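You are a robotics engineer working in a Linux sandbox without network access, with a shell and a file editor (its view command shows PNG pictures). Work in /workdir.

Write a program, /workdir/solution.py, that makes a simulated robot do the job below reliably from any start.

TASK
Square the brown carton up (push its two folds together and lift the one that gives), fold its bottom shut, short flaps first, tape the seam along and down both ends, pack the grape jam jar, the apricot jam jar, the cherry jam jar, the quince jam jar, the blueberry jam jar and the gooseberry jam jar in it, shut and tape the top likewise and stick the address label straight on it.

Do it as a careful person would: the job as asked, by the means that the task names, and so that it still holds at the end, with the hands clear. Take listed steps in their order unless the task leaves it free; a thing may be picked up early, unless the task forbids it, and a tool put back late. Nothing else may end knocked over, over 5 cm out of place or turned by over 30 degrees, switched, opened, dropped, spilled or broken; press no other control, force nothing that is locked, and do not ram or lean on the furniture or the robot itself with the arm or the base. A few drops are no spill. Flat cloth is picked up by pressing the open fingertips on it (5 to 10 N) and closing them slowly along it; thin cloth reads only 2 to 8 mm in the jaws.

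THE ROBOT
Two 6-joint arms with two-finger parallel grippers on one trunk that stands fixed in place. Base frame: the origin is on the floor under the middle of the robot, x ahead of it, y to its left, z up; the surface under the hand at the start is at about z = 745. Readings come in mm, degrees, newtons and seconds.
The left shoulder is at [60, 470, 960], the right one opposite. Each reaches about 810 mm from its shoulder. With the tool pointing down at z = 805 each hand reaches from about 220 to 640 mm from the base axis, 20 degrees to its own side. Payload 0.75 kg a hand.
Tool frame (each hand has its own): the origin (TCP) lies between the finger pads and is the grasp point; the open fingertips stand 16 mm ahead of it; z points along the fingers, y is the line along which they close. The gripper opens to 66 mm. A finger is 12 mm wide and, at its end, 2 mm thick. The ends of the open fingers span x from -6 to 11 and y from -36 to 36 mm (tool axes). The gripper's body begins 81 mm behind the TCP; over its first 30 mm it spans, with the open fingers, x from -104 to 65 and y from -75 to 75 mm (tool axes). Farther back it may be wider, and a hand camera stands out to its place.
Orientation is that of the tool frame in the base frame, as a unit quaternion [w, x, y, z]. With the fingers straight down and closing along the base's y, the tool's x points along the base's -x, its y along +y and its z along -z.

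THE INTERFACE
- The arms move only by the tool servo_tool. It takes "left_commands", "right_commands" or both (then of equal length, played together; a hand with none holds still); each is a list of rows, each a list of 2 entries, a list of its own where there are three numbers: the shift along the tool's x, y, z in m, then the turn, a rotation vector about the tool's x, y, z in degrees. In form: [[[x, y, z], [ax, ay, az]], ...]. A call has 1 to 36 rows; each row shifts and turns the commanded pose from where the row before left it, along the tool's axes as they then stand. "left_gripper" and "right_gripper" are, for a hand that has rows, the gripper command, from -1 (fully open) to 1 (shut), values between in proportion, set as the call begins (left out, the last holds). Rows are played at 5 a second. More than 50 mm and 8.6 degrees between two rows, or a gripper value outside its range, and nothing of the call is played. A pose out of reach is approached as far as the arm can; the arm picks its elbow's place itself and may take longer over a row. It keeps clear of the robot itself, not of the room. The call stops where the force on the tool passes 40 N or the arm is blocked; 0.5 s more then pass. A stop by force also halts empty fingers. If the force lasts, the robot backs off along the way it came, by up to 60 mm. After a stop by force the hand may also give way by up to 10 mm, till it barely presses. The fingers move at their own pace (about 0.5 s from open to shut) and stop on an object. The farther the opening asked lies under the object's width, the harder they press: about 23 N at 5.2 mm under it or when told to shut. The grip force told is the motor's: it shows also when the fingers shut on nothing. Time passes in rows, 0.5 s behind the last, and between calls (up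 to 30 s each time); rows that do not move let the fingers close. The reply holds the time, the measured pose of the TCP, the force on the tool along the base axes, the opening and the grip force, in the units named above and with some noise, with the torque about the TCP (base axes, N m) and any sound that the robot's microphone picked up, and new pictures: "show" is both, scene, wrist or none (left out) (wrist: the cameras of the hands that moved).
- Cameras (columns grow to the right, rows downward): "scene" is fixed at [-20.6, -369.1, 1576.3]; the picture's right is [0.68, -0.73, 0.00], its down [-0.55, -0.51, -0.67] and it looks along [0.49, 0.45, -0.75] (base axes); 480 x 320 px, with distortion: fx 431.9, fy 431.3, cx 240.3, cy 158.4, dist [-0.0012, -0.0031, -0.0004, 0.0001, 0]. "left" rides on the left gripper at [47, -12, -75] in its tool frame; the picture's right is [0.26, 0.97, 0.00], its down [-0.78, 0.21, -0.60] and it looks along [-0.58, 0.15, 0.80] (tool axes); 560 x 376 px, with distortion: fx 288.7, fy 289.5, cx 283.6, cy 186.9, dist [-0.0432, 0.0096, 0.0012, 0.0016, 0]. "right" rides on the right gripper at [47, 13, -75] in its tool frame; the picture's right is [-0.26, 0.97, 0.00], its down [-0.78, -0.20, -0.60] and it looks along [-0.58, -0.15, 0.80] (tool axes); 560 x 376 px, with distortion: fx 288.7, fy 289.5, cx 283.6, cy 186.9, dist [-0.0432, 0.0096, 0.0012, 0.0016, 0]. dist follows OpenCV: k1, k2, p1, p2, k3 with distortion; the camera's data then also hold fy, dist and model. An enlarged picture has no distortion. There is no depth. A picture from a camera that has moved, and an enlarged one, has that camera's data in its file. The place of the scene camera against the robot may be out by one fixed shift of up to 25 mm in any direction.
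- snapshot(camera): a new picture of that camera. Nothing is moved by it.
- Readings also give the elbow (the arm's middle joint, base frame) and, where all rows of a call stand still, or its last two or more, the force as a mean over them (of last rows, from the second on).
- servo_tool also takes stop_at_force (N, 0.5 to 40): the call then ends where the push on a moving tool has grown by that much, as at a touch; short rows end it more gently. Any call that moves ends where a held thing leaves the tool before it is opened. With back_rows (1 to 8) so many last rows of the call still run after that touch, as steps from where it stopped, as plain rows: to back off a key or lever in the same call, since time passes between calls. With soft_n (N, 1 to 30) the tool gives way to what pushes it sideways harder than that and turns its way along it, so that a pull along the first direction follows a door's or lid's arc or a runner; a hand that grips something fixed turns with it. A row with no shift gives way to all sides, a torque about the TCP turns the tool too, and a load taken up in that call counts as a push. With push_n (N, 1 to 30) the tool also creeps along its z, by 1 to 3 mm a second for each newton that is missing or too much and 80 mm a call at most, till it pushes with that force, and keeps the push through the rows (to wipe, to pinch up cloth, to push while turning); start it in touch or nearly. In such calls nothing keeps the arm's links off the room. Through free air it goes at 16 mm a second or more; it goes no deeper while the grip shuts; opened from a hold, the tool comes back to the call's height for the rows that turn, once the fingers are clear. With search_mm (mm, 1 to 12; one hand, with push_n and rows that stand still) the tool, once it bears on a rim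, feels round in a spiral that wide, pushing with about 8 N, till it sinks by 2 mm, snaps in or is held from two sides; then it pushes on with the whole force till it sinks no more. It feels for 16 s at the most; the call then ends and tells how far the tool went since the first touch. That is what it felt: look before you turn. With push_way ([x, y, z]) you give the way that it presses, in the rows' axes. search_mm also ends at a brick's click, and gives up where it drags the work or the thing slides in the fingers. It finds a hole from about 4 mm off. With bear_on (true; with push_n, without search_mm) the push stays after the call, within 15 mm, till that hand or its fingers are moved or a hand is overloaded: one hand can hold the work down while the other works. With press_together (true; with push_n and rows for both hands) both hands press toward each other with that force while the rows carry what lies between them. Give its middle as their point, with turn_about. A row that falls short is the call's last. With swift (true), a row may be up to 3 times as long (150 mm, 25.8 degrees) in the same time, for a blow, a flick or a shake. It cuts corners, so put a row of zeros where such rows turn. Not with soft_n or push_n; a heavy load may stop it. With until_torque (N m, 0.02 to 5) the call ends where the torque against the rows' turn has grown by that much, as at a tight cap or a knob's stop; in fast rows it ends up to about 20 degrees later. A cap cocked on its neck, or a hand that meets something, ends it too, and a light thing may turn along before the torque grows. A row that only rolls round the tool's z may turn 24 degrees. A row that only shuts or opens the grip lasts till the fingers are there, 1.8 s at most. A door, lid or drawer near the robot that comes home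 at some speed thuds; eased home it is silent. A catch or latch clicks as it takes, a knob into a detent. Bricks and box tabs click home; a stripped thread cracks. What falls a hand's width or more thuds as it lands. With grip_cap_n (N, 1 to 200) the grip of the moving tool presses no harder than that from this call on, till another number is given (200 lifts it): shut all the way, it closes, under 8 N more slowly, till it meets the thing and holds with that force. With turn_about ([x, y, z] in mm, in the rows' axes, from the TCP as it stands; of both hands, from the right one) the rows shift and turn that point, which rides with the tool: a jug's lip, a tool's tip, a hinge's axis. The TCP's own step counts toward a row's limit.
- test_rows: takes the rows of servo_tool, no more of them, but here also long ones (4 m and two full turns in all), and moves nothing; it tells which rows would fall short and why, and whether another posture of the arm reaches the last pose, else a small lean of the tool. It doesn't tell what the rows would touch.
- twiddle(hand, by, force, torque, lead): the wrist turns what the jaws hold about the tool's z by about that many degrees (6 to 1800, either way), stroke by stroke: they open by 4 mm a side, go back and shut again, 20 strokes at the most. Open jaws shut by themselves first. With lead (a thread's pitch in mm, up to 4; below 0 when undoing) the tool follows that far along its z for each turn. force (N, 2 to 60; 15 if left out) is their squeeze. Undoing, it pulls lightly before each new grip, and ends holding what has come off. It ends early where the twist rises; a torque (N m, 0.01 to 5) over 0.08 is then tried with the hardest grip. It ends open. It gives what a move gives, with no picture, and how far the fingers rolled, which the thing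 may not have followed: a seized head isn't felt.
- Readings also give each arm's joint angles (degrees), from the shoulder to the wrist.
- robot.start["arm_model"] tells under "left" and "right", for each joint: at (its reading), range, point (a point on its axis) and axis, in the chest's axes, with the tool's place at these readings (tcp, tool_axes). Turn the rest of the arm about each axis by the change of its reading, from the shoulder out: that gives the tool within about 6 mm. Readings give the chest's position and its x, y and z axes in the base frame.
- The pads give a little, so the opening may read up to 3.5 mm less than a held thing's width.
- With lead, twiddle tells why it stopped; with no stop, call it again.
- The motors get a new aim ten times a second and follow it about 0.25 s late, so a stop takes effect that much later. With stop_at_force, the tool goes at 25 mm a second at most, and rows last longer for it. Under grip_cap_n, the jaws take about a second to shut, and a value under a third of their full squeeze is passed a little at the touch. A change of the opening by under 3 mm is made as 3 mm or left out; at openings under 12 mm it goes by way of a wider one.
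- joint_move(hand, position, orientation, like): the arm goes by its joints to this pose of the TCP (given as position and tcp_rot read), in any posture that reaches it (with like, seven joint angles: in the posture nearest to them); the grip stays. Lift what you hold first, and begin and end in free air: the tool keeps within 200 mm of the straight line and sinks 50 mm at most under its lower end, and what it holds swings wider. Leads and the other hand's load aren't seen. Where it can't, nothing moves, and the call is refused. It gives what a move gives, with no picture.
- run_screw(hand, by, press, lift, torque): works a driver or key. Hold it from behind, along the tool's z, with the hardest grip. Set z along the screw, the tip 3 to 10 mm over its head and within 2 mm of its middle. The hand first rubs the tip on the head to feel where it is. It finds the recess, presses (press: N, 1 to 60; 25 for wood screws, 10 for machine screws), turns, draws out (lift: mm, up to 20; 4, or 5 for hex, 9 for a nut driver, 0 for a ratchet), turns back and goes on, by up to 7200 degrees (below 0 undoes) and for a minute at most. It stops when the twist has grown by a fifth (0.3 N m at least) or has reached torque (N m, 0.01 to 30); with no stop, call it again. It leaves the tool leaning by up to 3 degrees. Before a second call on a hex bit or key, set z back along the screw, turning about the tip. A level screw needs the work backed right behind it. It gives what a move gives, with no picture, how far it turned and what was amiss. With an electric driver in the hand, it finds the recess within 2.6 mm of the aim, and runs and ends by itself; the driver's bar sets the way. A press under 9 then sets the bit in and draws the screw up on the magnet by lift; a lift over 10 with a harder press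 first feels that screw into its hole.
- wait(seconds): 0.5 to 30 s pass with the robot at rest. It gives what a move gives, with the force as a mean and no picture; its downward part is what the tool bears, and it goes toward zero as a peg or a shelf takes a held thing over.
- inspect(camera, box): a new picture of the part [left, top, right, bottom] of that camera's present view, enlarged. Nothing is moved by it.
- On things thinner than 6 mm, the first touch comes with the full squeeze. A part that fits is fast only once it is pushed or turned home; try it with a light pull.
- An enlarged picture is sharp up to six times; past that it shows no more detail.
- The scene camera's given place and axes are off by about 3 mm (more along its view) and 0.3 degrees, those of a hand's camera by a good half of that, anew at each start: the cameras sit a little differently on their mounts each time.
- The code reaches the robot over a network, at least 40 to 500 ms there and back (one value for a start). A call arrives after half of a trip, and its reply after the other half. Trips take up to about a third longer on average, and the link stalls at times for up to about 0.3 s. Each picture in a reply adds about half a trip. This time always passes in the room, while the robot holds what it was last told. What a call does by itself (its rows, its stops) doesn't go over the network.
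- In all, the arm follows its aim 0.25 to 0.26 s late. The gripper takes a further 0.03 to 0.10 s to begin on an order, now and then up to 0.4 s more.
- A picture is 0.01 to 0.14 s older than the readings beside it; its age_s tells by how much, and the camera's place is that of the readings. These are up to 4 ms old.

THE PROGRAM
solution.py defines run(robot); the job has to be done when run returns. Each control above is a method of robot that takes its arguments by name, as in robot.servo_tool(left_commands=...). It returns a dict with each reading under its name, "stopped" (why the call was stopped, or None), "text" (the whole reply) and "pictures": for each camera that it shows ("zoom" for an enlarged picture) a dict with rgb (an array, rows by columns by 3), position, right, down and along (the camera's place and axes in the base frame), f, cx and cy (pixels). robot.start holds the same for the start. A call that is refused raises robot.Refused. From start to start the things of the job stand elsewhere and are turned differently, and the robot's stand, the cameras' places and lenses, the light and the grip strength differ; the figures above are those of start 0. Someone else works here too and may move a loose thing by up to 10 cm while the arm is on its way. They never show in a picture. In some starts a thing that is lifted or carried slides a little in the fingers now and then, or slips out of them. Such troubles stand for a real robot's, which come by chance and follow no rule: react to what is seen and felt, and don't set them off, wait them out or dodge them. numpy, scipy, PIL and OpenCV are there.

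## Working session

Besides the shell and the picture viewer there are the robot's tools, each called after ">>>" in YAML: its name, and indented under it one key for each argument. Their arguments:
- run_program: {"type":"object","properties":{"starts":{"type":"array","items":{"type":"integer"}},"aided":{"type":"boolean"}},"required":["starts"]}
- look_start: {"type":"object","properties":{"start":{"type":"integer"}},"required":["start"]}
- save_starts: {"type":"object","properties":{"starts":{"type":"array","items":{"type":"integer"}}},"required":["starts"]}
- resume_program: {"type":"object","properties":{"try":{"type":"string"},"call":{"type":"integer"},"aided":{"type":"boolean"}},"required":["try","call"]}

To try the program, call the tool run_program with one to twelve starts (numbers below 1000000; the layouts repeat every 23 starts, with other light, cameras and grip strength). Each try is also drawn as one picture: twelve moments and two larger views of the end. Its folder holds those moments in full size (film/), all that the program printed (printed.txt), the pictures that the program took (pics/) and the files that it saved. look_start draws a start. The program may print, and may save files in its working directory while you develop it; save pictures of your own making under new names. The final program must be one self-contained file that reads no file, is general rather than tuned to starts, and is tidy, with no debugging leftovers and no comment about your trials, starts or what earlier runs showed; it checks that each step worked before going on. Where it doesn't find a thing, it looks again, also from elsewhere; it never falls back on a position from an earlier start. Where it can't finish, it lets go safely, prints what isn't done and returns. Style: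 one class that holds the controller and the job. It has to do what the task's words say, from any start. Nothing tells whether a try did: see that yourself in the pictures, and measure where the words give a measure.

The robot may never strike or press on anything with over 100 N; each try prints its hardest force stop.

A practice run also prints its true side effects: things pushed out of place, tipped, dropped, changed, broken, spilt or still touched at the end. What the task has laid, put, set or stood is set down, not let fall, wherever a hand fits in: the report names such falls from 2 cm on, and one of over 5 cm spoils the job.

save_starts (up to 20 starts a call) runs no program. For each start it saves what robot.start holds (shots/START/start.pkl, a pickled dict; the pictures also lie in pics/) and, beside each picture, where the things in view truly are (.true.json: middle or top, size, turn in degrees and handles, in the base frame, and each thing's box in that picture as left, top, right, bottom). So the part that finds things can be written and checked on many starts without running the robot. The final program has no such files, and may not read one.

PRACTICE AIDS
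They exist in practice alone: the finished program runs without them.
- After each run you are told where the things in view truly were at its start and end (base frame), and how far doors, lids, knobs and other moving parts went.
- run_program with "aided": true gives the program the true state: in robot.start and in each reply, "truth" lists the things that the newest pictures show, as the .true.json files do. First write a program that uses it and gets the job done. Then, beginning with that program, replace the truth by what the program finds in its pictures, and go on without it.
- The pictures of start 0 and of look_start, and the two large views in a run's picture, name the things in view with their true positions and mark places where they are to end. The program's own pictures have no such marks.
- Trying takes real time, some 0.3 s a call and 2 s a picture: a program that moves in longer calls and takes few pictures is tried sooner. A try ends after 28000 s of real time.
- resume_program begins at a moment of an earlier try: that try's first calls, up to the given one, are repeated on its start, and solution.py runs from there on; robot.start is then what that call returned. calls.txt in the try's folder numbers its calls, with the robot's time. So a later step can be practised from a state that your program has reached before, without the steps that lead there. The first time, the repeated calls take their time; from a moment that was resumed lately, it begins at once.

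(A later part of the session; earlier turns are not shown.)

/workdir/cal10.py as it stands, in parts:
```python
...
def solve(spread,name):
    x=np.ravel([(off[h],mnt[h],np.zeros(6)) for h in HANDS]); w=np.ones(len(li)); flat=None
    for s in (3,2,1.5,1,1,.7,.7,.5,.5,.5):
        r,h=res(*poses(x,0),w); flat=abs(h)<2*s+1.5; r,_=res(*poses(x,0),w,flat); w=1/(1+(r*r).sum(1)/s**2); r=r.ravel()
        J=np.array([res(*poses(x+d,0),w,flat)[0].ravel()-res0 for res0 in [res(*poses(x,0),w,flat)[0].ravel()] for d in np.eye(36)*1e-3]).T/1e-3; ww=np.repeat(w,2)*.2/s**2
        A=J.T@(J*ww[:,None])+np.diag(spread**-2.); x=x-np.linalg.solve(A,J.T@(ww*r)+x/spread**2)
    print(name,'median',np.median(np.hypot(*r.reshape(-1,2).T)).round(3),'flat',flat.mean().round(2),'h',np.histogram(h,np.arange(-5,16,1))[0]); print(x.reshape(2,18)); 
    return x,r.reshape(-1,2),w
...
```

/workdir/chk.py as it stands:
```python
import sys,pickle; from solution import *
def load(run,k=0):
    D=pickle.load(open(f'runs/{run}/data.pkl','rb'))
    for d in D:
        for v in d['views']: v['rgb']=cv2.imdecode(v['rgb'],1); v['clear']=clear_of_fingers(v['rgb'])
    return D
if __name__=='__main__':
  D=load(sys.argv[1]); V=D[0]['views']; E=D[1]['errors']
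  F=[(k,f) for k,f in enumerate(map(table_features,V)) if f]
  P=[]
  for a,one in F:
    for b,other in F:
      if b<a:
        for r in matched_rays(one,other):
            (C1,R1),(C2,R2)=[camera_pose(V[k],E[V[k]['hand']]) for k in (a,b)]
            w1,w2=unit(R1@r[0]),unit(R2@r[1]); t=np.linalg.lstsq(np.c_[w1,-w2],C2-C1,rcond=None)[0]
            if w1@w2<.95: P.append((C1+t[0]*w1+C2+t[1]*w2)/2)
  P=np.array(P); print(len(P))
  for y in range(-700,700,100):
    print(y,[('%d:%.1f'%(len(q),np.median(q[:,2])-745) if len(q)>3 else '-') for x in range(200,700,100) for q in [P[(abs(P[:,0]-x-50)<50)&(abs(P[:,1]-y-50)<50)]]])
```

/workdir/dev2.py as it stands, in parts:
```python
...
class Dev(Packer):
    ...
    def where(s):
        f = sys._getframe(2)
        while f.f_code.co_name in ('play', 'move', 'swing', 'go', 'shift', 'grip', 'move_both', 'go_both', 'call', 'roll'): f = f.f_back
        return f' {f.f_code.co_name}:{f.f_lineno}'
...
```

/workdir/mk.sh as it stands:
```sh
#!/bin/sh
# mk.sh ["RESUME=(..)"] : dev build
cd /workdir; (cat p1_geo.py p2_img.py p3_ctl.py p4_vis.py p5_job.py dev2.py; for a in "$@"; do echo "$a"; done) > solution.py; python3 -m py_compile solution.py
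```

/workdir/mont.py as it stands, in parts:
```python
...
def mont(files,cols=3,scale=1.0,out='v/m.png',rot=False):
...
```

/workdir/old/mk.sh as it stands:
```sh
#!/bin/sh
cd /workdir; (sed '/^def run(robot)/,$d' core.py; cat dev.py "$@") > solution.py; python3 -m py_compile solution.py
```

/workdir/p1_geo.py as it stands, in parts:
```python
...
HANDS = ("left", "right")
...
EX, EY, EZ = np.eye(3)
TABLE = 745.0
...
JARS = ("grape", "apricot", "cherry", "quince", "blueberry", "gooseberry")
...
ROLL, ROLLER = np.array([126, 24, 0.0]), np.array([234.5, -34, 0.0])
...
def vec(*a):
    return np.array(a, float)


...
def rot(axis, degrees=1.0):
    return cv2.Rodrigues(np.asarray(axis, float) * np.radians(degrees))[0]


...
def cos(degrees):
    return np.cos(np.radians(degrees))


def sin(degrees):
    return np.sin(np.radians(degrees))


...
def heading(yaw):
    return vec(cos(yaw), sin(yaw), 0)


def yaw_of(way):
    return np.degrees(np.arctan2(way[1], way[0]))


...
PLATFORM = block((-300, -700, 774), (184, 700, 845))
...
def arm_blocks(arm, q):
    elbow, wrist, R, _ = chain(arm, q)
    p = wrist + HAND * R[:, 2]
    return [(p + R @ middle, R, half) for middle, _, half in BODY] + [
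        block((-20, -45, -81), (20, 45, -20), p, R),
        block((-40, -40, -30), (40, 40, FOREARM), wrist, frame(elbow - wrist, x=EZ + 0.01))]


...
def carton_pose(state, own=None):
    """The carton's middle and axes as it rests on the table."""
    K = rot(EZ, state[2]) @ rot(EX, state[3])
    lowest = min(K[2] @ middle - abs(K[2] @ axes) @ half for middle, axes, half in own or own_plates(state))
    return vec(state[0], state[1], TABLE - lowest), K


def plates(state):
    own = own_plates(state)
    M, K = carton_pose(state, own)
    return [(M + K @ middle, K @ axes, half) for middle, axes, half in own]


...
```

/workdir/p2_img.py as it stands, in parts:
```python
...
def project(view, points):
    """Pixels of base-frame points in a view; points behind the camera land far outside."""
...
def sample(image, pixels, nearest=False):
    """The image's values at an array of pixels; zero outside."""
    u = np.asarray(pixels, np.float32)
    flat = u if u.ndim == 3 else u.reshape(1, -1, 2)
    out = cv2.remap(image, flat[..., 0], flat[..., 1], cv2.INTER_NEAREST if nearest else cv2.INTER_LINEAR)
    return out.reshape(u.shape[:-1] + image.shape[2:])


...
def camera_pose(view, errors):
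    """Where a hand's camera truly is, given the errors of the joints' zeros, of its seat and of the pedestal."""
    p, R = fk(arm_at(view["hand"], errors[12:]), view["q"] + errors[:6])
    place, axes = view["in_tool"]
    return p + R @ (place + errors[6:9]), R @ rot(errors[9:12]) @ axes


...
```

View /workdir/v/m.png

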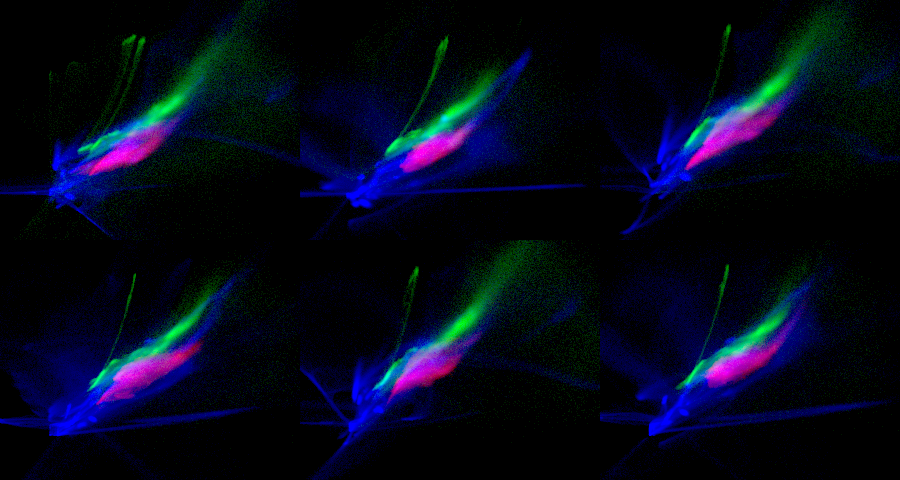

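```bash
cd /workdir && cat > p2b_fit.py <<'EOF'


# ---------------------------------------------------------------------- fitting shapes to pictures

def log_colours(rgb):
    """Log brightness, and the log ratios of red to green and of green to blue."""
    r, g, b = np.log(cv2.GaussianBlur(rgb.astype(np.float32), (0, 0), 0.7) + 6).transpose(2, 0, 1)
    return np.stack([(r + g) / 2, r - g, g - b], -1)


def table_tint(views):
    """By how much a camera's colour ratios on the table differ from those of its wood in white light."""
    x, y = np.meshgrid(np.arange(280, 600, 8), np.arange(-450, 450, 8))
    plane, seen = np.stack([x, y, np.full_like(x, TABLE)], -1), []
    for view in views:
        pixels = project(view, plane)
        seen.append(sample(log_colours(view["rgb"]), pixels)[sample(view["clear"], pixels, nearest=True) > 0, 1:])
    seen = np.concatenate(seen)
    tint = np.median(seen, 0)
    for _ in range(8):
        tint = np.median(seen[(abs((seen - tint) @ (1, -1)) < 0.05) & (abs(seen - tint).sum(1) < 0.3)], 0)
    return tint - (0.27, 0.27)


def add_colours(view, tint):
    """Give the view its colour ratios in white light, and a map of how much each pixel looks like card."""
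    view["colours"] = log_colours(view["rgb"]) - np.float32([0, *tint])
    light, red, yellow = view["colours"].transpose(2, 0, 1)
    card = np.clip((yellow - red - 0.02) / 0.09, 0, 1) * np.clip(red / 0.06, 0, 1) * np.clip(light - 2.6, 0, 1)
    view["card"] = np.stack([card, light], -1)


def first_hits(origin, ways, blocks):
    """For rays along unit ways: the number of the first block met (-1 for none), and how far off it is."""
    middles, axes, halves = map(np.array, zip(*blocks))
    start = np.einsum("bj,bjk->bk", origin - middles, axes)
    step = 1 / (np.einsum("nj,bjk->nbk", ways, axes, optimize=True) + 1e-9)
    near, far = (-start * step - halves * abs(step)).max(2), (-start * step + halves * abs(step)).min(2)
    distance = np.where((near < far) & (near > 0), near, 9999)
    return np.where(distance.min(1) < 9999, distance.argmin(1), -1), distance.min(1)


@cache
def rim_of(length, width):
    """Points round a rectangle in its plane of x and z, and the outward ways there."""
    rim = [(a * length, 0, t * width, a, 0, 0) for a in (-1, 1) for t in spaced(width)]
    return np.array(rim + [(t * length, 0, a * width, 0, 0, a) for a in (-1, 1) for t in spaced(length)])


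def spaced(half):
    count = max(1, round(half / 6))
    return (np.arange(count) + 0.5) * 2 / count - 1


def rims(sheets):
    """Points round thin blocks whose faces look along their y: each one's block, place, outward way and normal."""
    parts = [(k, middle, axes, rim_of(half[0], half[2])) for k, (middle, axes, half) in enumerate(sheets)]
    return (np.concatenate([[k] * len(rim) for k, _, _, rim in parts]),
            np.concatenate([middle + rim[:, :3] @ axes.T for _, middle, axes, rim in parts]),
            np.concatenate([rim[:, 3:] @ axes.T for _, _, axes, rim in parts]))


def seen_edges(view, sheets, others):
    """The rim points that make an edge in the view: their numbers, places, ways across, and which are outline."""
    owner, points, outward = rims(sheets)
    normals, rays = np.array([axes[:, 1] for _, axes, _ in sheets]), points - view["C"]
    across = np.cross(rays, np.cross(outward, normals[owner]))
    across *= (np.sign((across * outward).sum(1)) / np.linalg.norm(across, axis=1))[:, None]
    edges = points + across * (np.array([half[1] for _, _, half in sheets])[owner] * abs((across * normals[owner]).sum(1)))[:, None]
    i = np.flatnonzero(sample(view["clear"], project(view, edges), nearest=True))
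    if not len(i):
        return i, edges[i], across[i], i > 0
    distance = np.linalg.norm(rays[i], axis=1)
    front, depth = first_hits(view["C"], rays[i] / distance[:, None], sheets + others)
    behind, beyond = first_hits(view["C"], (edges[i] + 3 * across[i] - view["C"]) / distance[:, None], sheets)
    flush = (behind >= 0) & (abs(beyond - distance) < 25) & (abs((normals[behind] * normals[owner[i]]).sum(1)) > 0.96)
    keep = ((front == owner[i]) | (depth > distance - 6)) & ~flush
    return i[keep], edges[i[keep]], across[i[keep]], behind[keep] < 0


def edge_offsets(view, image, points, across, outline, reach):
    """Each point's pixel, the way across its edge, how far that way the picture has an edge, and how clear it is."""
    pixels = project(view, points)
    normal = project(view, points + across) - pixels
    scale = np.linalg.norm(normal, axis=1)[:, None]
    normal, pitch = normal / scale, np.maximum(0.7, reach * scale / 7)
    steps = np.arange(-16, 17) * pitch
    profile = sum(sample(view[image], (pixels + t * normal[:, ::-1] * (1, -1))[:, None] + steps[..., None] * normal[:, None])
                  for t in (-4, -2, 0, 2, 4)) / 5
    drop = (profile[:, :-4] + profile[:, 1:-3] * 1.5 - profile[:, 3:-1] * 1.5 - profile[:, 4:]) / 2.5
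    contrast = np.tanh(abs(drop[..., 1]) / 0.3)
    strength = np.where(outline[:, None], 0.7 * drop[..., 0] + 0.3 * contrast, 0.7 * contrast).clip(0)
    steps = steps[:, 2:-2]
    weights = (strength * np.exp(-0.5 * (steps / (reach * scale + 0.7)) ** 2)) ** 6 + 1e-30
    weights *= abs(np.arange(steps.shape[1]) - weights.argmax(1)[:, None]) <= 2
    weights /= weights.sum(1, keepdims=True)
    return pixels, normal / scale, (weights * steps).sum(1) / scale[:, 0], (weights * strength).sum(1)


def fit(views, image, shape, guess, spread, others=(), reaches=(14, 10, 7, 5, 4, 3, 2, 2), start=None):
    """Fit the sheets that `shape` makes of some numbers to the views; gives the numbers and how well they fit.

    The image named has two channels: the likeness to the thing, and brightness. The others may hide it.
    """
    x, free, support = (guess if start is None else start).astype(float), np.flatnonzero(spread), [0.0]
    for reach in reaches:
        sheets = shape(x)
        points = rims(sheets)[1]
        moves = np.array([rims(shape(x + 0.1 * np.eye(len(x))[k]))[1] - points for k in free]) / 0.1
        H, pull, support = np.diag(spread[free] ** -2.0), (guess - x)[free] / spread[free] ** 2, []
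        for view in views:
            i, edges, across, outline = seen_edges(view, sheets, list(others))
            if len(i):
                pixels, normal, offset, strength = edge_offsets(view, image, edges, across, outline, reach)
                J = ((project(view, edges + moves[:, i]) - pixels) * normal).sum(2)
                weight = 0.3 * strength**2 / (reach**2 / 2 + offset**2)
                H, pull = H + J * weight @ J.T, pull + J @ (weight * offset)
                support += list(np.minimum(strength / 0.45, 1) * np.exp(-(offset / 3.5) ** 2))
        x[free] += np.linalg.solve(H, pull)
    return x, np.sum(support) / (len(support) + 5)
EOF
sed -i 's/p2_img.py p3/p2_img.py p2b_fit.py p3/' mk.sh && ./mk.sh && cat > vt.py <<'EOF'
"""vision test helpers"""
from chk import *; from mont import mont
import time
def prep(run):
    D=load(run); V=D[0]['views']; E=D[1]['errors']
    for v in V: v['C'],v['R']=camera_pose(v,E[v['hand']])
    tint={h:table_tint([v for v in V if v['hand']==h]) for h in HANDS}
    for d in D:
        for v in d['views']: add_colours(v,tint[v['hand']])
    return D
def others(d):
    A=d['views'][0]['arms']; return [PLATFORM][:0]+[b for n,bl in d['things'].items() if n!='leaflet' for b in bl]+[b for h in HANDS for b in arm_blocks(*A[h][:2])]
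def drawn(v,sheets,oth=(),base=None,sc=1):
    im=(v['rgb'][...,::-1] if base is None else base).copy(); im=cv2.resize(im,None,fx=sc,fy=sc,interpolation=cv2.INTER_CUBIC)
    i,e,a,o=seen_edges(v,sheets,list(oth))
    for p,k in zip(project(v,e),o): cv2.circle(im,tuple(int(round((c+.5)*sc-.5)) for c in p),1,(255,0,0) if k else (0,255,0),-1)
    return im[::-1,::-1].copy()
if __name__=='__main__':
    D=prep(sys.argv[1]); sp=vec(15,15,8,0,10,*[12]*4,*[2]*4)
    for k,d in enumerate(D):
        if d['kind']=='carton' and d['true'] is not None:
            t=time.time(); g=d['guesses'][0]; x,s=fit(d['views'],'card',plates,g,sp,others(d))
            print(k,d['by'][:4],(x-d['true'])[[0,1,2,4,5,6,7,8]].round(1),'%.2f'%s,'g',abs(g-d['true'])[:3].max().round(),'%.1f'%(time.time()-t))
EOF
python3 vt.py 115_start3
```

```text
2 find [ 1.  -0.6 -0.4 -0.8  1.8 -0.7  1.8  1.4] 0.76 g 1.0 0.1
3 conf [-0.2  0.3 -0.1 -0.1  0.   0.   0.   0.5] 0.63 g 0.0 0.1
4 open [ 0.2  2.9 -0.4 -1.1  0.   0.   0.   0. ] 0.80 g 4.0 0.0
5 find [ 0.7  0.4 -0.1  1.3  2.   2.   2.2 -1.1] 0.76 g 8.0 0.1
6 conf [ 1.6 -0.8  0.5 -0.5  2.1  0.   0.   0. ] 0.59 g 0.0 0.1
7 find [-28.3   1.3  -1.8 -15.2  -1.2  -0.2  -0.6   0. ] 0.41 g 31.0 0.1
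8 conf [ 1.   1.3  0.6 -0.5  0.   0.   0.   0. ] 0.61 g 0.0 0.1
9 find [ 2.4  0.8 -0.4 -0.9  0.   0.   0.   0. ] 0.73 g 3.0 0.1
10 conf [-1.5  3.9  2.4 -2.5 -0.8  0.   2.   0. ] 0.70 g 0.0 0.1
11 find [-10.8  12.1   0.4  14.1   0.1  -0.1   0.3   0. ] 0.55 g 11.0 0.1
12 conf [ 2.3  3.8 -0.5  1.7  4.1  0.   0.   0. ] 0.66 g 0.0 0.1
13 find [ 3.3  5.  -0.3  1.4  2.5  0.3 -0.1  0. ] 0.72 g 8.0 0.1
14 find [ 3.3  4.7 -0.3  1.3  0.   0.3  0.   0. ] 0.72 g 0.0 0.1
15 conf [-0.1  2.4 -1.1 -0.1  0.  -0.6  0.   0. ] 0.74 g 0.0 0.1
16 find [ 3.4  4.7 -0.3  1.1  0.   2.2  0.   0. ] 0.74 g 2.0 0.1
17 conf [ 2.7  0.3 -0.1  0.4  0.   1.5  0.  -2.4] 0.68 g 0.0 0.1
18 find [3.1 4.3 0.  0.9 0.  0.1 0.  1.8] 0.72 g 2.0 0.1
19 conf [ 2.   0.5  0.3 -1.3  0.   0.9  1.4 -1.5] 0.71 g 0.0 0.1
20 find [ 3.8  5.4  0.3  0.3  0.  -1.3 -0.   1.3] 0.73 g 12.0 0.1
21 conf [-0.4  0.7  0.5 -0.9  0.1 -0.6 -0.7  0.5] 0.67 g 0.0 0.1
22 find [ 3.3  6.9  0.1  0.8 -0.3  0.  -0.3  0. ] 0.79 g 4.0 0.0
27 find [ 3.6  4.6  0.9 -0.6  0.   0.   0.  -0.2] 0.72 g 2.0 0.1
28 conf [-0.1 -1.5  1.   0.1 -2.3 -1.6 -2.7  0. ] 0.62 g 0.0 0.1
29 find [ 1.6  0.2 -1.7 -1.5 -2.9 -3.2 -0.8  1.1] 0.75 g 5.0 0.1
30 conf [-2.5  0.9  0.8 -0.2  3.4 -0.1 -2.6  0. ] 0.71 g 0.0 0.1
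31 find [ 1.9 -0.1 -0.2  1.  -1.1 -1.5 16.2 -3. ] 0.75 g 5.0 0.1
32 conf [ 0.7  0.1  0.2  0.1  0.4  1.2 -2.3 -0.3] 0.82 g 0.0 0.1
33 find [ 2.4 -0.3 -0.2  0.2 -1.5  2.1  1.6 -1. ] 0.73 g 2.0 0.1
35 pack [ 1.1  0.5 -0.2  1.  -1.6  1.9  0.   0. ] 0.86 g 0.0 0.1
38 pack [ 0.6  0.7 -0.1  1.3 -1.   2.1  0.   0. ] 0.86 g 1.0 0.0
41 pack [ 1.3  0.4  0.   0.9 -0.4  2.3  0.   0. ] 0.84 g 0.0 0.0
44 pack [ 1.3  0.4 -0.1  0.9 -1.1  1.7  0.   0. ] 0.86 g 1.0 0.0
47 pack [ 1.3  0.7 -0.1  1.  -0.8  2.   0.   0. ] 0.86 g 2.0 0.1
50 pack [ 1.1  0.7  0.   1.1 -0.9  1.7  0.   0. ] 0.86 g 0.0 0.1
52 find [ 2.4 -0.5  0.1 -0.4 -0.9  2.1  0.2 -0.4] 0.75 g 0.0 0.1
53 conf [ 1.4  0.5 -0.1 -1.3  0.   1.7  1.4  0.2] 0.68 g 0.0 0.1
54 find [ 2.5 -0.4 -0.2  0.5 -1.5  4.6  0.2 -0.5] 0.71 g 0.0 0.1
55 conf [ 2.2  2.3  0.5 -1.5 -1.3  3.5  0.9 -1.6] 0.69 g 0.0 0.1
56 find [ 1.9  0.5 -0.1  0.6 -1.4 -0.2  1.7  5.2] 0.73 g 1.0 0.1
57 conf [ 4.9  3.9  2.8 -3.   0.   4.1  0.  -1.5] 0.59 g 0.0 0.1
58 find [ 1.4  1.1 -0.1  1.1 -1.   6.  -1.5  7.1] 0.74 g 0.0 0.1
59 conf [ 1.9  4.6 -1.8  1.6 -0.6 -0.9 -0.2  0. ] 0.67 g 0.0 0.1
60 find [ 1.   0.4 -0.2  1.7 -0.3  0.2 -0.3  0. ] 0.86 g 0.0 0.1
65 find [ 1.7  0.2 -0.6  1.8  0.1  0.4  0.   0. ] 0.78 g 0.0 0.1
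```

```bash
cd /workdir && cat > t7.py <<'EOF'
from vt import *
D=prep('115_start3'); ims=[]
for k in (14,27):
  d=D[k]
  for v in d['views']:
    c=project(v,carton_pose(d['true'])[0]); x,y=int(560-c[0]),int(376-c[1])
    card=np.repeat((v['card'][...,:1]*255).astype(np.uint8),3,2)
    for base in ((None,card) if k==14 else (None,)):
        ims.append(drawn(v,plates(d['true']),others(d),base,2)[max(0,2*y-230):2*y+210,2*x-210:2*x+210])
mont(ims,3)
EOF
python3 t7.py
```

```text
(no output)
```

View /workdir/v/m.png

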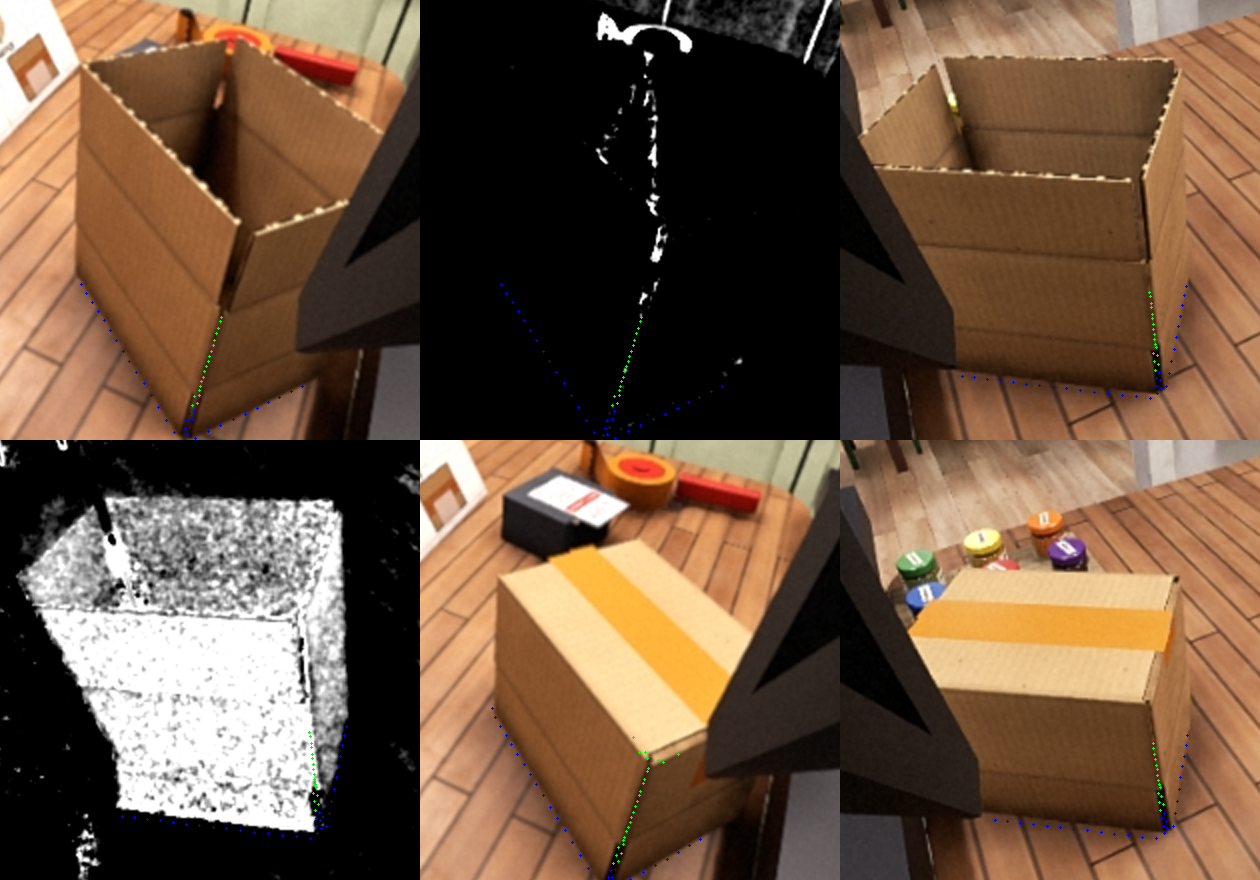

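```bash
cd /workdir && cat > t8.py <<'EOF'
from vt import *
for run in ('115_start3','115_start9','115_start0'):
  D=load(run); V=D[0]['views']; E=D[1]['errors']
  for v in V: v['C'],v['R']=camera_pose(v,E[v['hand']])
  for h in HANDS:
    W=[v for v in V if v['hand']==h]; o=[]
    for v in W+[v for d in D[2:30:6] for v in d['views'] if v['hand']==h]:
        x, y = np.meshgrid(np.arange(280, 600, 8), np.arange(-450, 450, 8)); P=np.stack([x, y, np.full_like(x, TABLE)], -1); u=project(v,P)
        s=sample(log_colours(v["rgb"]), u)[sample(v["clear"], u, nearest=True) > 0, 1:]
        if len(s)>50:
            H,e=np.histogram(s[:,1]-s[:,0],np.arange(-.3,.4,.02)); o.append(round(e[H.argmax()]+.01,2))
    print(run,h,(table_tint(W)*100).round(),o)
EOF
python3 t8.py | sed 's/np.float64//g'
```

```text
115_start3 left [-8.  8.] [(-0.01), (0.15), (-0.01), (0.15), (0.15), (0.01), (0.15), (0.15), (0.15), (0.15), (0.09), (0.09), (0.09), (0.11)]
115_start3 right [5. 6.] [(-0.01), (0.15), (0.17), (0.17), (0.17), (-0.01), (0.17), (0.17), (-0.01), (0.17), (0.11), (0.09), (0.13)]
115_start9 left [-9. 13.] [(0.15), (0.21), (0.07), (0.23), (0.21), (0.15), (0.21), (0.07), (0.23), (0.21), (0.21), (0.19), (0.19), (0.21)]
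115_start9 right [ 4. 16.] [(0.05), (0.19), (0.05), (0.19), (0.19), (-0.03), (0.21), (0.05), (0.19), (0.19), (0.15), (0.13), (0.17)]
115_start0 left [-11.  15.] [(0.13), (0.23), (0.25), (0.25), (0.27), (0.19), (0.19), (0.29), (0.25), (0.25), (0.27), (0.23), (0.29)]
115_start0 right [ 1. 14.] [(0.17), (0.23), (0.13), (0.23), (0.27), (0.01), (0.29), (0.27), (0.23), (0.25), (0.23), (0.23), (0.21), (0.15)]
```

```bash
cd /workdir && python3 - <<'EOF'
s=open('p2b_fit.py').read()
a=s.index("    seen = np.concatenate(seen)"); b=s.index("def add_colours")
s=s[:a]+'''    red, yellow = np.concatenate(seen).T
    red, yellow = red[red > 0.13], (yellow - red)[red > 0.13]
    wood = yellow < np.percentile(yellow, 20)
    for _ in range(6):
        wood = abs(yellow - np.median(yellow[wood])) < 0.05
    return np.median(red[wood]) - 0.3 + vec(0, np.median(yellow[wood]))


'''+s[b:]
s=s.replace("np.arange(-450, 450, 8))","np.arange(-600, 600, 8))")
open('p2b_fit.py','w').write(s)
s=open('vt.py').read()
s=s.replace("for b in arm_blocks(*A[h][:2])]","for b in arm_blocks(*A[h][:2])[:4]+arm_blocks(*A[h][:2])[5:]]")
open('vt.py','w').write(s)
EOF
./mk.sh; python3 t7.py; python3 t8.py | cut -c1-32
```

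```text
115_start3 left [-0. -0.] [np.fl
115_start3 right [2. 1.] [np.flo
115_start9 left [-3.  5.] [np.fl
115_start9 right [1. 8.] [np.flo
115_start0 left [-1. 16.] [np.fl
115_start0 right [-1. 11.] [np.f
```

View /workdir/v/m.png

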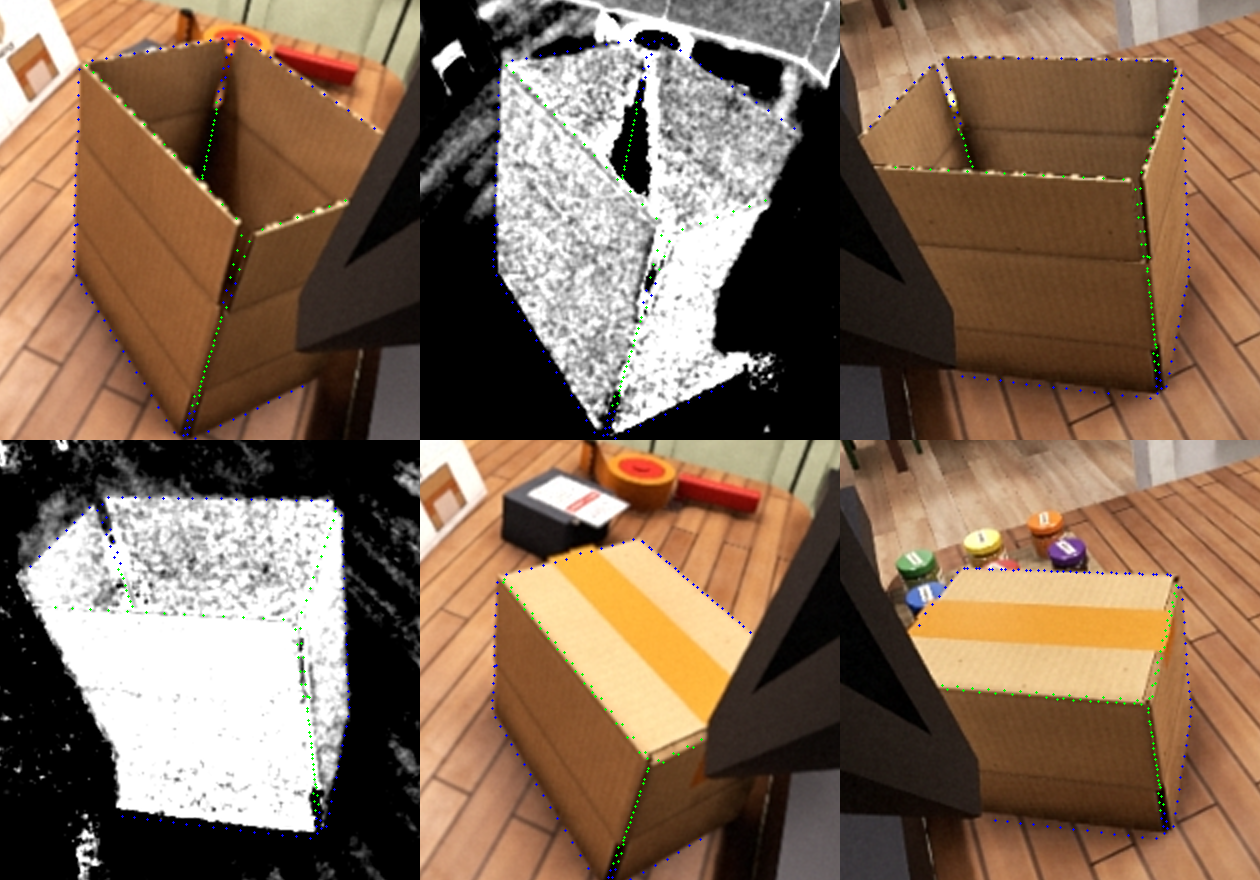

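```bash
cd /workdir && cat > t8.py <<'EOF'
from vt import *
sp=vec(15,15,8,0,10,*[12]*4,*[2]*4); rows={}
rng=np.random.default_rng(0)
for run in ('115_start3','115_start9','115_start0'):
  D=prep(run)
  for k,d in enumerate(D):
    if d['kind']=='carton' and d['true'] is not None:
        g=d['guesses'][0]; t=d['true']; x,s=fit(d['views'],'card',plates,g,sp,others(d)); e=(x-t)[[0,1,2,4,5,6,7,8]]
        w=g+np.r_[20*heading(rng.uniform(0,360))[:2],np.zeros(11)]; s2=fit(d['views'],'card',plates,w,sp,others(d),(2,))[1]
        w=g+np.r_[60*heading(rng.uniform(0,360))[:2],np.zeros(11)]; s3=fit(d['views'],'card',plates,w,sp,others(d))[1]
        rows.setdefault((run[4:],d['by'][:4]),[]).append([*e,s,s2,s3])
        if abs(e[:2]).max()>4.5 or abs(e[2:4]).max()>3 or abs(e[4:]).max()>7: print(run,k,d['stage'][:12],d['by'][:4],e.round(1),'%.2f'%s,'g',abs(g-t)[:5].max().round())
for k,r in rows.items():
    r=np.array(r); print(k,len(r),'med',np.median(r[:,:4],0).round(1),'mad',np.median(abs(r[:,:4]-np.median(r[:,:4],0)),0).round(1),'sup %.2f..%.2f off20 <%.2f off60 <%.2f'%(r[:,8].min(),np.median(r[:,8]),r[:,9].max(),r[:,10].max()))
EOF
python3 t8.py
```

```text
115_start3 3 opening the  conf [ 0.1 -6.1  0.8  1.   0.  -2.   5.   0.6] 0.81 g 0.0
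115_start3 7 standing it  find [-16.1 -11.9   0.1 -16.1  -5.2  -2.5  -0.6   1. ] 0.52 g 31.0
115_start3 15 shutting and conf [ 3.4 -2.9 -0.9  3.8  2.8  5.2  0.4 -1.3] 0.83 g 0.0
115_start9 5 opening the  conf [-2.5 -0.8 -0.5 -0.1  8.1  0.   0.2 -0. ] 0.75 g 0.0
115_start9 11 standing it  find [-11.2  -4.6  -0.3  -8.7   2.6  -6.5   0.4   2.2] 0.63 g 24.0
115_start9 34 laying it on conf [-4.6 -1.1 -0.1 -0.7 -0.8 -1.3 -0.2  0. ] 0.74 g 0.0
115_start9 36 turning it o conf [-4.9 -1.7  0.1 -0.7 -0.8 -0.2 -1.6  0. ] 0.73 g 0.0
115_start0 2 finding the  find [ 0.4 -3.4  0.9  1.4  0.4 -0.7 11.2  0.6] 0.60 g 0.0
115_start0 7 standing it  find [ -5.8 -13.5  -0.7  -6.3   1.6   0.6  -0.9   2.7] 0.66 g 24.0
115_start0 8 squaring it conf [ 0.8 -5.4  0.2 -0.1 -0.4 -2.8 -0.3 -0.3] 0.76 g 0.0
115_start0 13 placing it find [ 2.  -4.6 -1.   1.7 -0.2 -1.4  1.9  0.8] 0.82 g 7.0
115_start0 15 placing it find [ 1.7 -4.9 -0.9  1.7 -0.2 -1.   1.9  0.7] 0.83 g 8.0
115_start0 16 shutting and find [ 0.8 -4.7 -0.4  1.8 -0.5  0.7  2.  -0. ] 0.82 g 0.0
115_start0 18 shutting and find [ 1.4 -4.6 -0.7  1.5  1.9  4.1 -0.3  0.1] 0.80 g 2.0
115_start0 20 shutting and find [ 1.5 -4.5 -0.7  1.7  2.4  3.9  0.1  1.1] 0.80 g 3.0
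115_start0 29 shutting and find [  2.4  -3.6  -0.7   1.8  -5.3  -4.7 -10.1  -3.7] 0.74 g 3.0
('start3', 'find') 21 med [ 1.1 -0.2 -0.7  1.3] mad [0.7 0.5 0.4 0.9] sup 0.52..0.82 off20 <0.54 off60 <0.47
('start3', 'conf') 16 med [ 0.9 -0.1  0.  -0.4] mad [0.8 0.9 0.5 0.9] sup 0.69..0.82 off20 <0.54 off60 <0.48
('start3', 'open') 1 med [ 1.3  0.4  0.5 -0.7] mad [0. 0. 0. 0.] sup 0.83..0.83 off20 <0.14 off60 <0.47
('start3', 'pack') 6 med [0.8 0.4 0.  0.8] mad [0.1 0.  0.  0. ] sup 0.81..0.82 off20 <0.43 off60 <0.40
('start9', 'find') 18 med [-2.8 -2.1 -0.5  0.4] mad [1.1 0.5 0.2 1. ] sup 0.63..0.80 off20 <0.38 off60 <0.45
('start9', 'conf') 15 med [-2.7 -1.7 -0.3 -0.1] mad [0.8 0.7 0.4 0.6] sup 0.71..0.79 off20 <0.45 off60 <0.67
('start9', 'open') 1 med [-2.  -1.6 -1.3 -0.7] mad [0. 0. 0. 0.] sup 0.69..0.69 off20 <0.17 off60 <0.43
('start9', 'pack') 3 med [-3.1 -1.9 -0.   1.1] mad [0.2 0.1 0.  0.1] sup 0.79..0.80 off20 <0.45 off60 <0.44
('start0', 'find') 16 med [ 1.3 -3.9 -0.6  1.4] mad [0.8 0.7 0.3 0.3] sup 0.60..0.80 off20 <0.53 off60 <0.44
('start0', 'conf') 13 med [ 0.8 -3.2 -0.6 -0.1] mad [0.7 0.7 0.3 0.7] sup 0.59..0.80 off20 <0.51 off60 <0.53
('start0', 'open') 1 med [ 1.6 -2.1 -1.6 -2.8] mad [0. 0. 0. 0.] sup 0.54..0.54 off20 <0.38 off60 <0.18
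('start0', 'pack') 5 med [ 1.7 -2.6 -0.5  0.4] mad [0.1 0.1 0.  0.3] sup 0.74..0.82 off20 <0.46 off60 <0.41
```

```bash
cd /workdir && cat > t8.py <<'EOF'
from vt import *
S={}
for k in range(23):
    V=pickle.load(open(f'surv/{k}.pkl','rb'))[0]; T=pickle.load(open(f'truth/{k}.pkl','rb'))
    tint={h:table_tint([v for v in V if v['hand']==h]) for h in HANDS}
    ring=lambda c,r,z: np.array([[c[0]+r*cos(a),c[1]+r*sin(a),z] for a in range(0,360,20)])
    g=T['red tape gun']; G=lambda p: vec(*g['handles'][0][:2],0)+rot(EZ,g['yaw'])@vec(*p)
    b=T['jam jar board']; f=T['label feeder']; L=T['address label']
    P={n:ring(T[n]['centre'],17,812) for n in JARS}
    P.update(handle=np.array([G((x,0,789)) for x in range(-50,50,8)]),hub=ring(G(ROLL),20,800),roll=ring(G(ROLL),45,799),
      board=np.array([vec(*b['centre'][:2],755)+rot(EZ,b['yaw'])@vec(x,y,0) for x in (-82,0,82) for y in (-125,-45,45,125)]),
      feeder=np.array([vec(*f['centre'][:2],818)+rot(EZ,f['yaw'])@vec(x,y,0) for x in (-49,49) for y in (-30,0,30)]),
      label=np.array([vec(*L['centre'])+rot(EZ,L['yaw'])@vec(x,y,0) for x in (-32,32) for y in (-45,-30,30,45)]),
      table=np.array([[x,y,745] for x in (260,300) for y in (-220,-260,-300,-340)]))
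    for v in V:
        add_colours(v,tint[v['hand']])
        for n,p in P.items():
            u=project(v,p); m=(u>3).all(1)&(u<(556,372)).all(1) if n=='feeder' else sample(v['clear'],u,True)>0
            if m.mean()>.8:
                c=np.median(sample(v['colours'],u)[m],0); S.setdefault(n,[]).append([c[0],np.hypot(*c[1:]),yaw_of(c[1:]),c[2]-c[1],c[0]-np.percentile(v['colours'][...,0],85)])
for n,s in S.items():
    s=np.array(s); print(n,len(s),*[nm+str(np.percentile(s[:,i],[5,25,50,75,95]).round(r).tolist()) for i,(nm,r) in enumerate((('L',1),('mag',2),('ang',0),('yel',2),('rel',1))) if i<3 or n in('board','label','feeder','table')])
EOF
python3 t8.py
```

```text
grape 125 L[4.6, 4.7, 4.9, 5.1, 5.3] mag[0.16, 0.32, 0.52, 0.67, 0.87] ang[-66.0, -58.0, -53.0, -41.0, 22.0]
apricot 127 L[5.1, 5.3, 5.4, 5.4, 5.5] mag[0.15, 0.4, 0.56, 0.75, 0.95] ang[47.0, 56.0, 61.0, 67.0, 76.0]
quince 129 L[5.3, 5.4, 5.5, 5.5, 5.6] mag[0.18, 0.37, 0.55, 0.72, 0.88] ang[59.0, 85.0, 88.0, 91.0, 98.0]
gooseberry 138 L[4.7, 4.9, 5.1, 5.2, 5.4] mag[0.16, 0.31, 0.47, 0.63, 0.81] ang[61.0, 108.0, 123.0, 129.0, 133.0]
cherry 135 L[4.7, 4.8, 5.0, 5.1, 5.4] mag[0.26, 0.5, 0.74, 0.92, 1.24] ang[0.0, 4.0, 7.0, 12.0, 31.0]
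blueberry 131 L[4.4, 4.6, 4.8, 5.0, 5.3] mag[0.1, 0.2, 0.4, 0.55, 0.7] ang[-123.0, -118.0, -114.0, -104.0, 17.0]
board 82 L[5.0, 5.1, 5.3, 5.3, 5.4] mag[0.2, 0.22, 0.25, 0.27, 0.31] ang[50.0, 56.0, 61.0, 64.0, 71.0] yel[0.03, 0.07, 0.09, 0.12, 0.14] rel[-0.3, -0.1, -0.0, 0.0, 0.1]
handle 83 L[4.8, 4.9, 5.0, 5.2, 5.3] mag[0.46, 0.55, 0.66, 0.89, 1.13] ang[2.0, 6.0, 19.0, 47.0, 51.0]
hub 115 L[4.7, 4.9, 4.9, 5.1, 5.2] mag[0.54, 0.82, 0.98, 1.22, 1.33] ang[2.0, 6.0, 9.0, 15.0, 50.0]
roll 98 L[4.9, 5.1, 5.2, 5.3, 5.4] mag[0.3, 0.58, 0.7, 0.88, 1.04] ang[40.0, 53.0, 64.0, 68.0, 72.0]
feeder 193 L[2.5, 4.0, 4.6, 4.7, 5.0] mag[0.04, 0.07, 0.1, 0.16, 0.35] ang[-119.0, -99.0, -24.0, 21.0, 44.0] yel[-0.14, -0.1, -0.07, -0.04, 0.0] rel[-2.7, -1.3, -0.7, -0.6, -0.4]
label 113 L[4.9, 5.3, 5.5, 5.5, 5.6] mag[0.03, 0.07, 0.09, 0.11, 0.17] ang[-152.0, -123.0, -109.0, -79.0, -22.0] yel[-0.12, -0.09, -0.06, -0.02, 0.02] rel[-0.4, -0.0, 0.1, 0.2, 0.3]
table 84 L[4.8, 5.0, 5.1, 5.2, 5.3] mag[0.3, 0.34, 0.45, 0.52, 0.57] ang[43.0, 47.0, 48.0, 50.0, 52.0] yel[-0.02, 0.01, 0.04, 0.05, 0.09] rel[-0.5, -0.2, -0.2, -0.1, 0.0]
```

```bash
cd /workdir && cat > t7.py <<'EOF'
from vt import *
ims=[]
for run in ('115_start3','115_start9'):
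  D=prep(run); K={}
  for d in D: K.setdefault(d['kind'],d)
  if run[-1]=='3':
    for kind in ('gun','gun_near','grasp','held','jar','packed','label','label_near'): ims.append(K[kind]['views'][0]['rgb'][::-1,::-1,::-1].copy())
    ims+= [v['rgb'][::-1,::-1,::-1].copy() for v in K['label_held']['views']]+[v['rgb'][::-1,::-1,::-1].copy() for v in D[-1]['views']]
mont(ims,3,.8)
EOF
python3 t7.py
```

```text
(no output)
```

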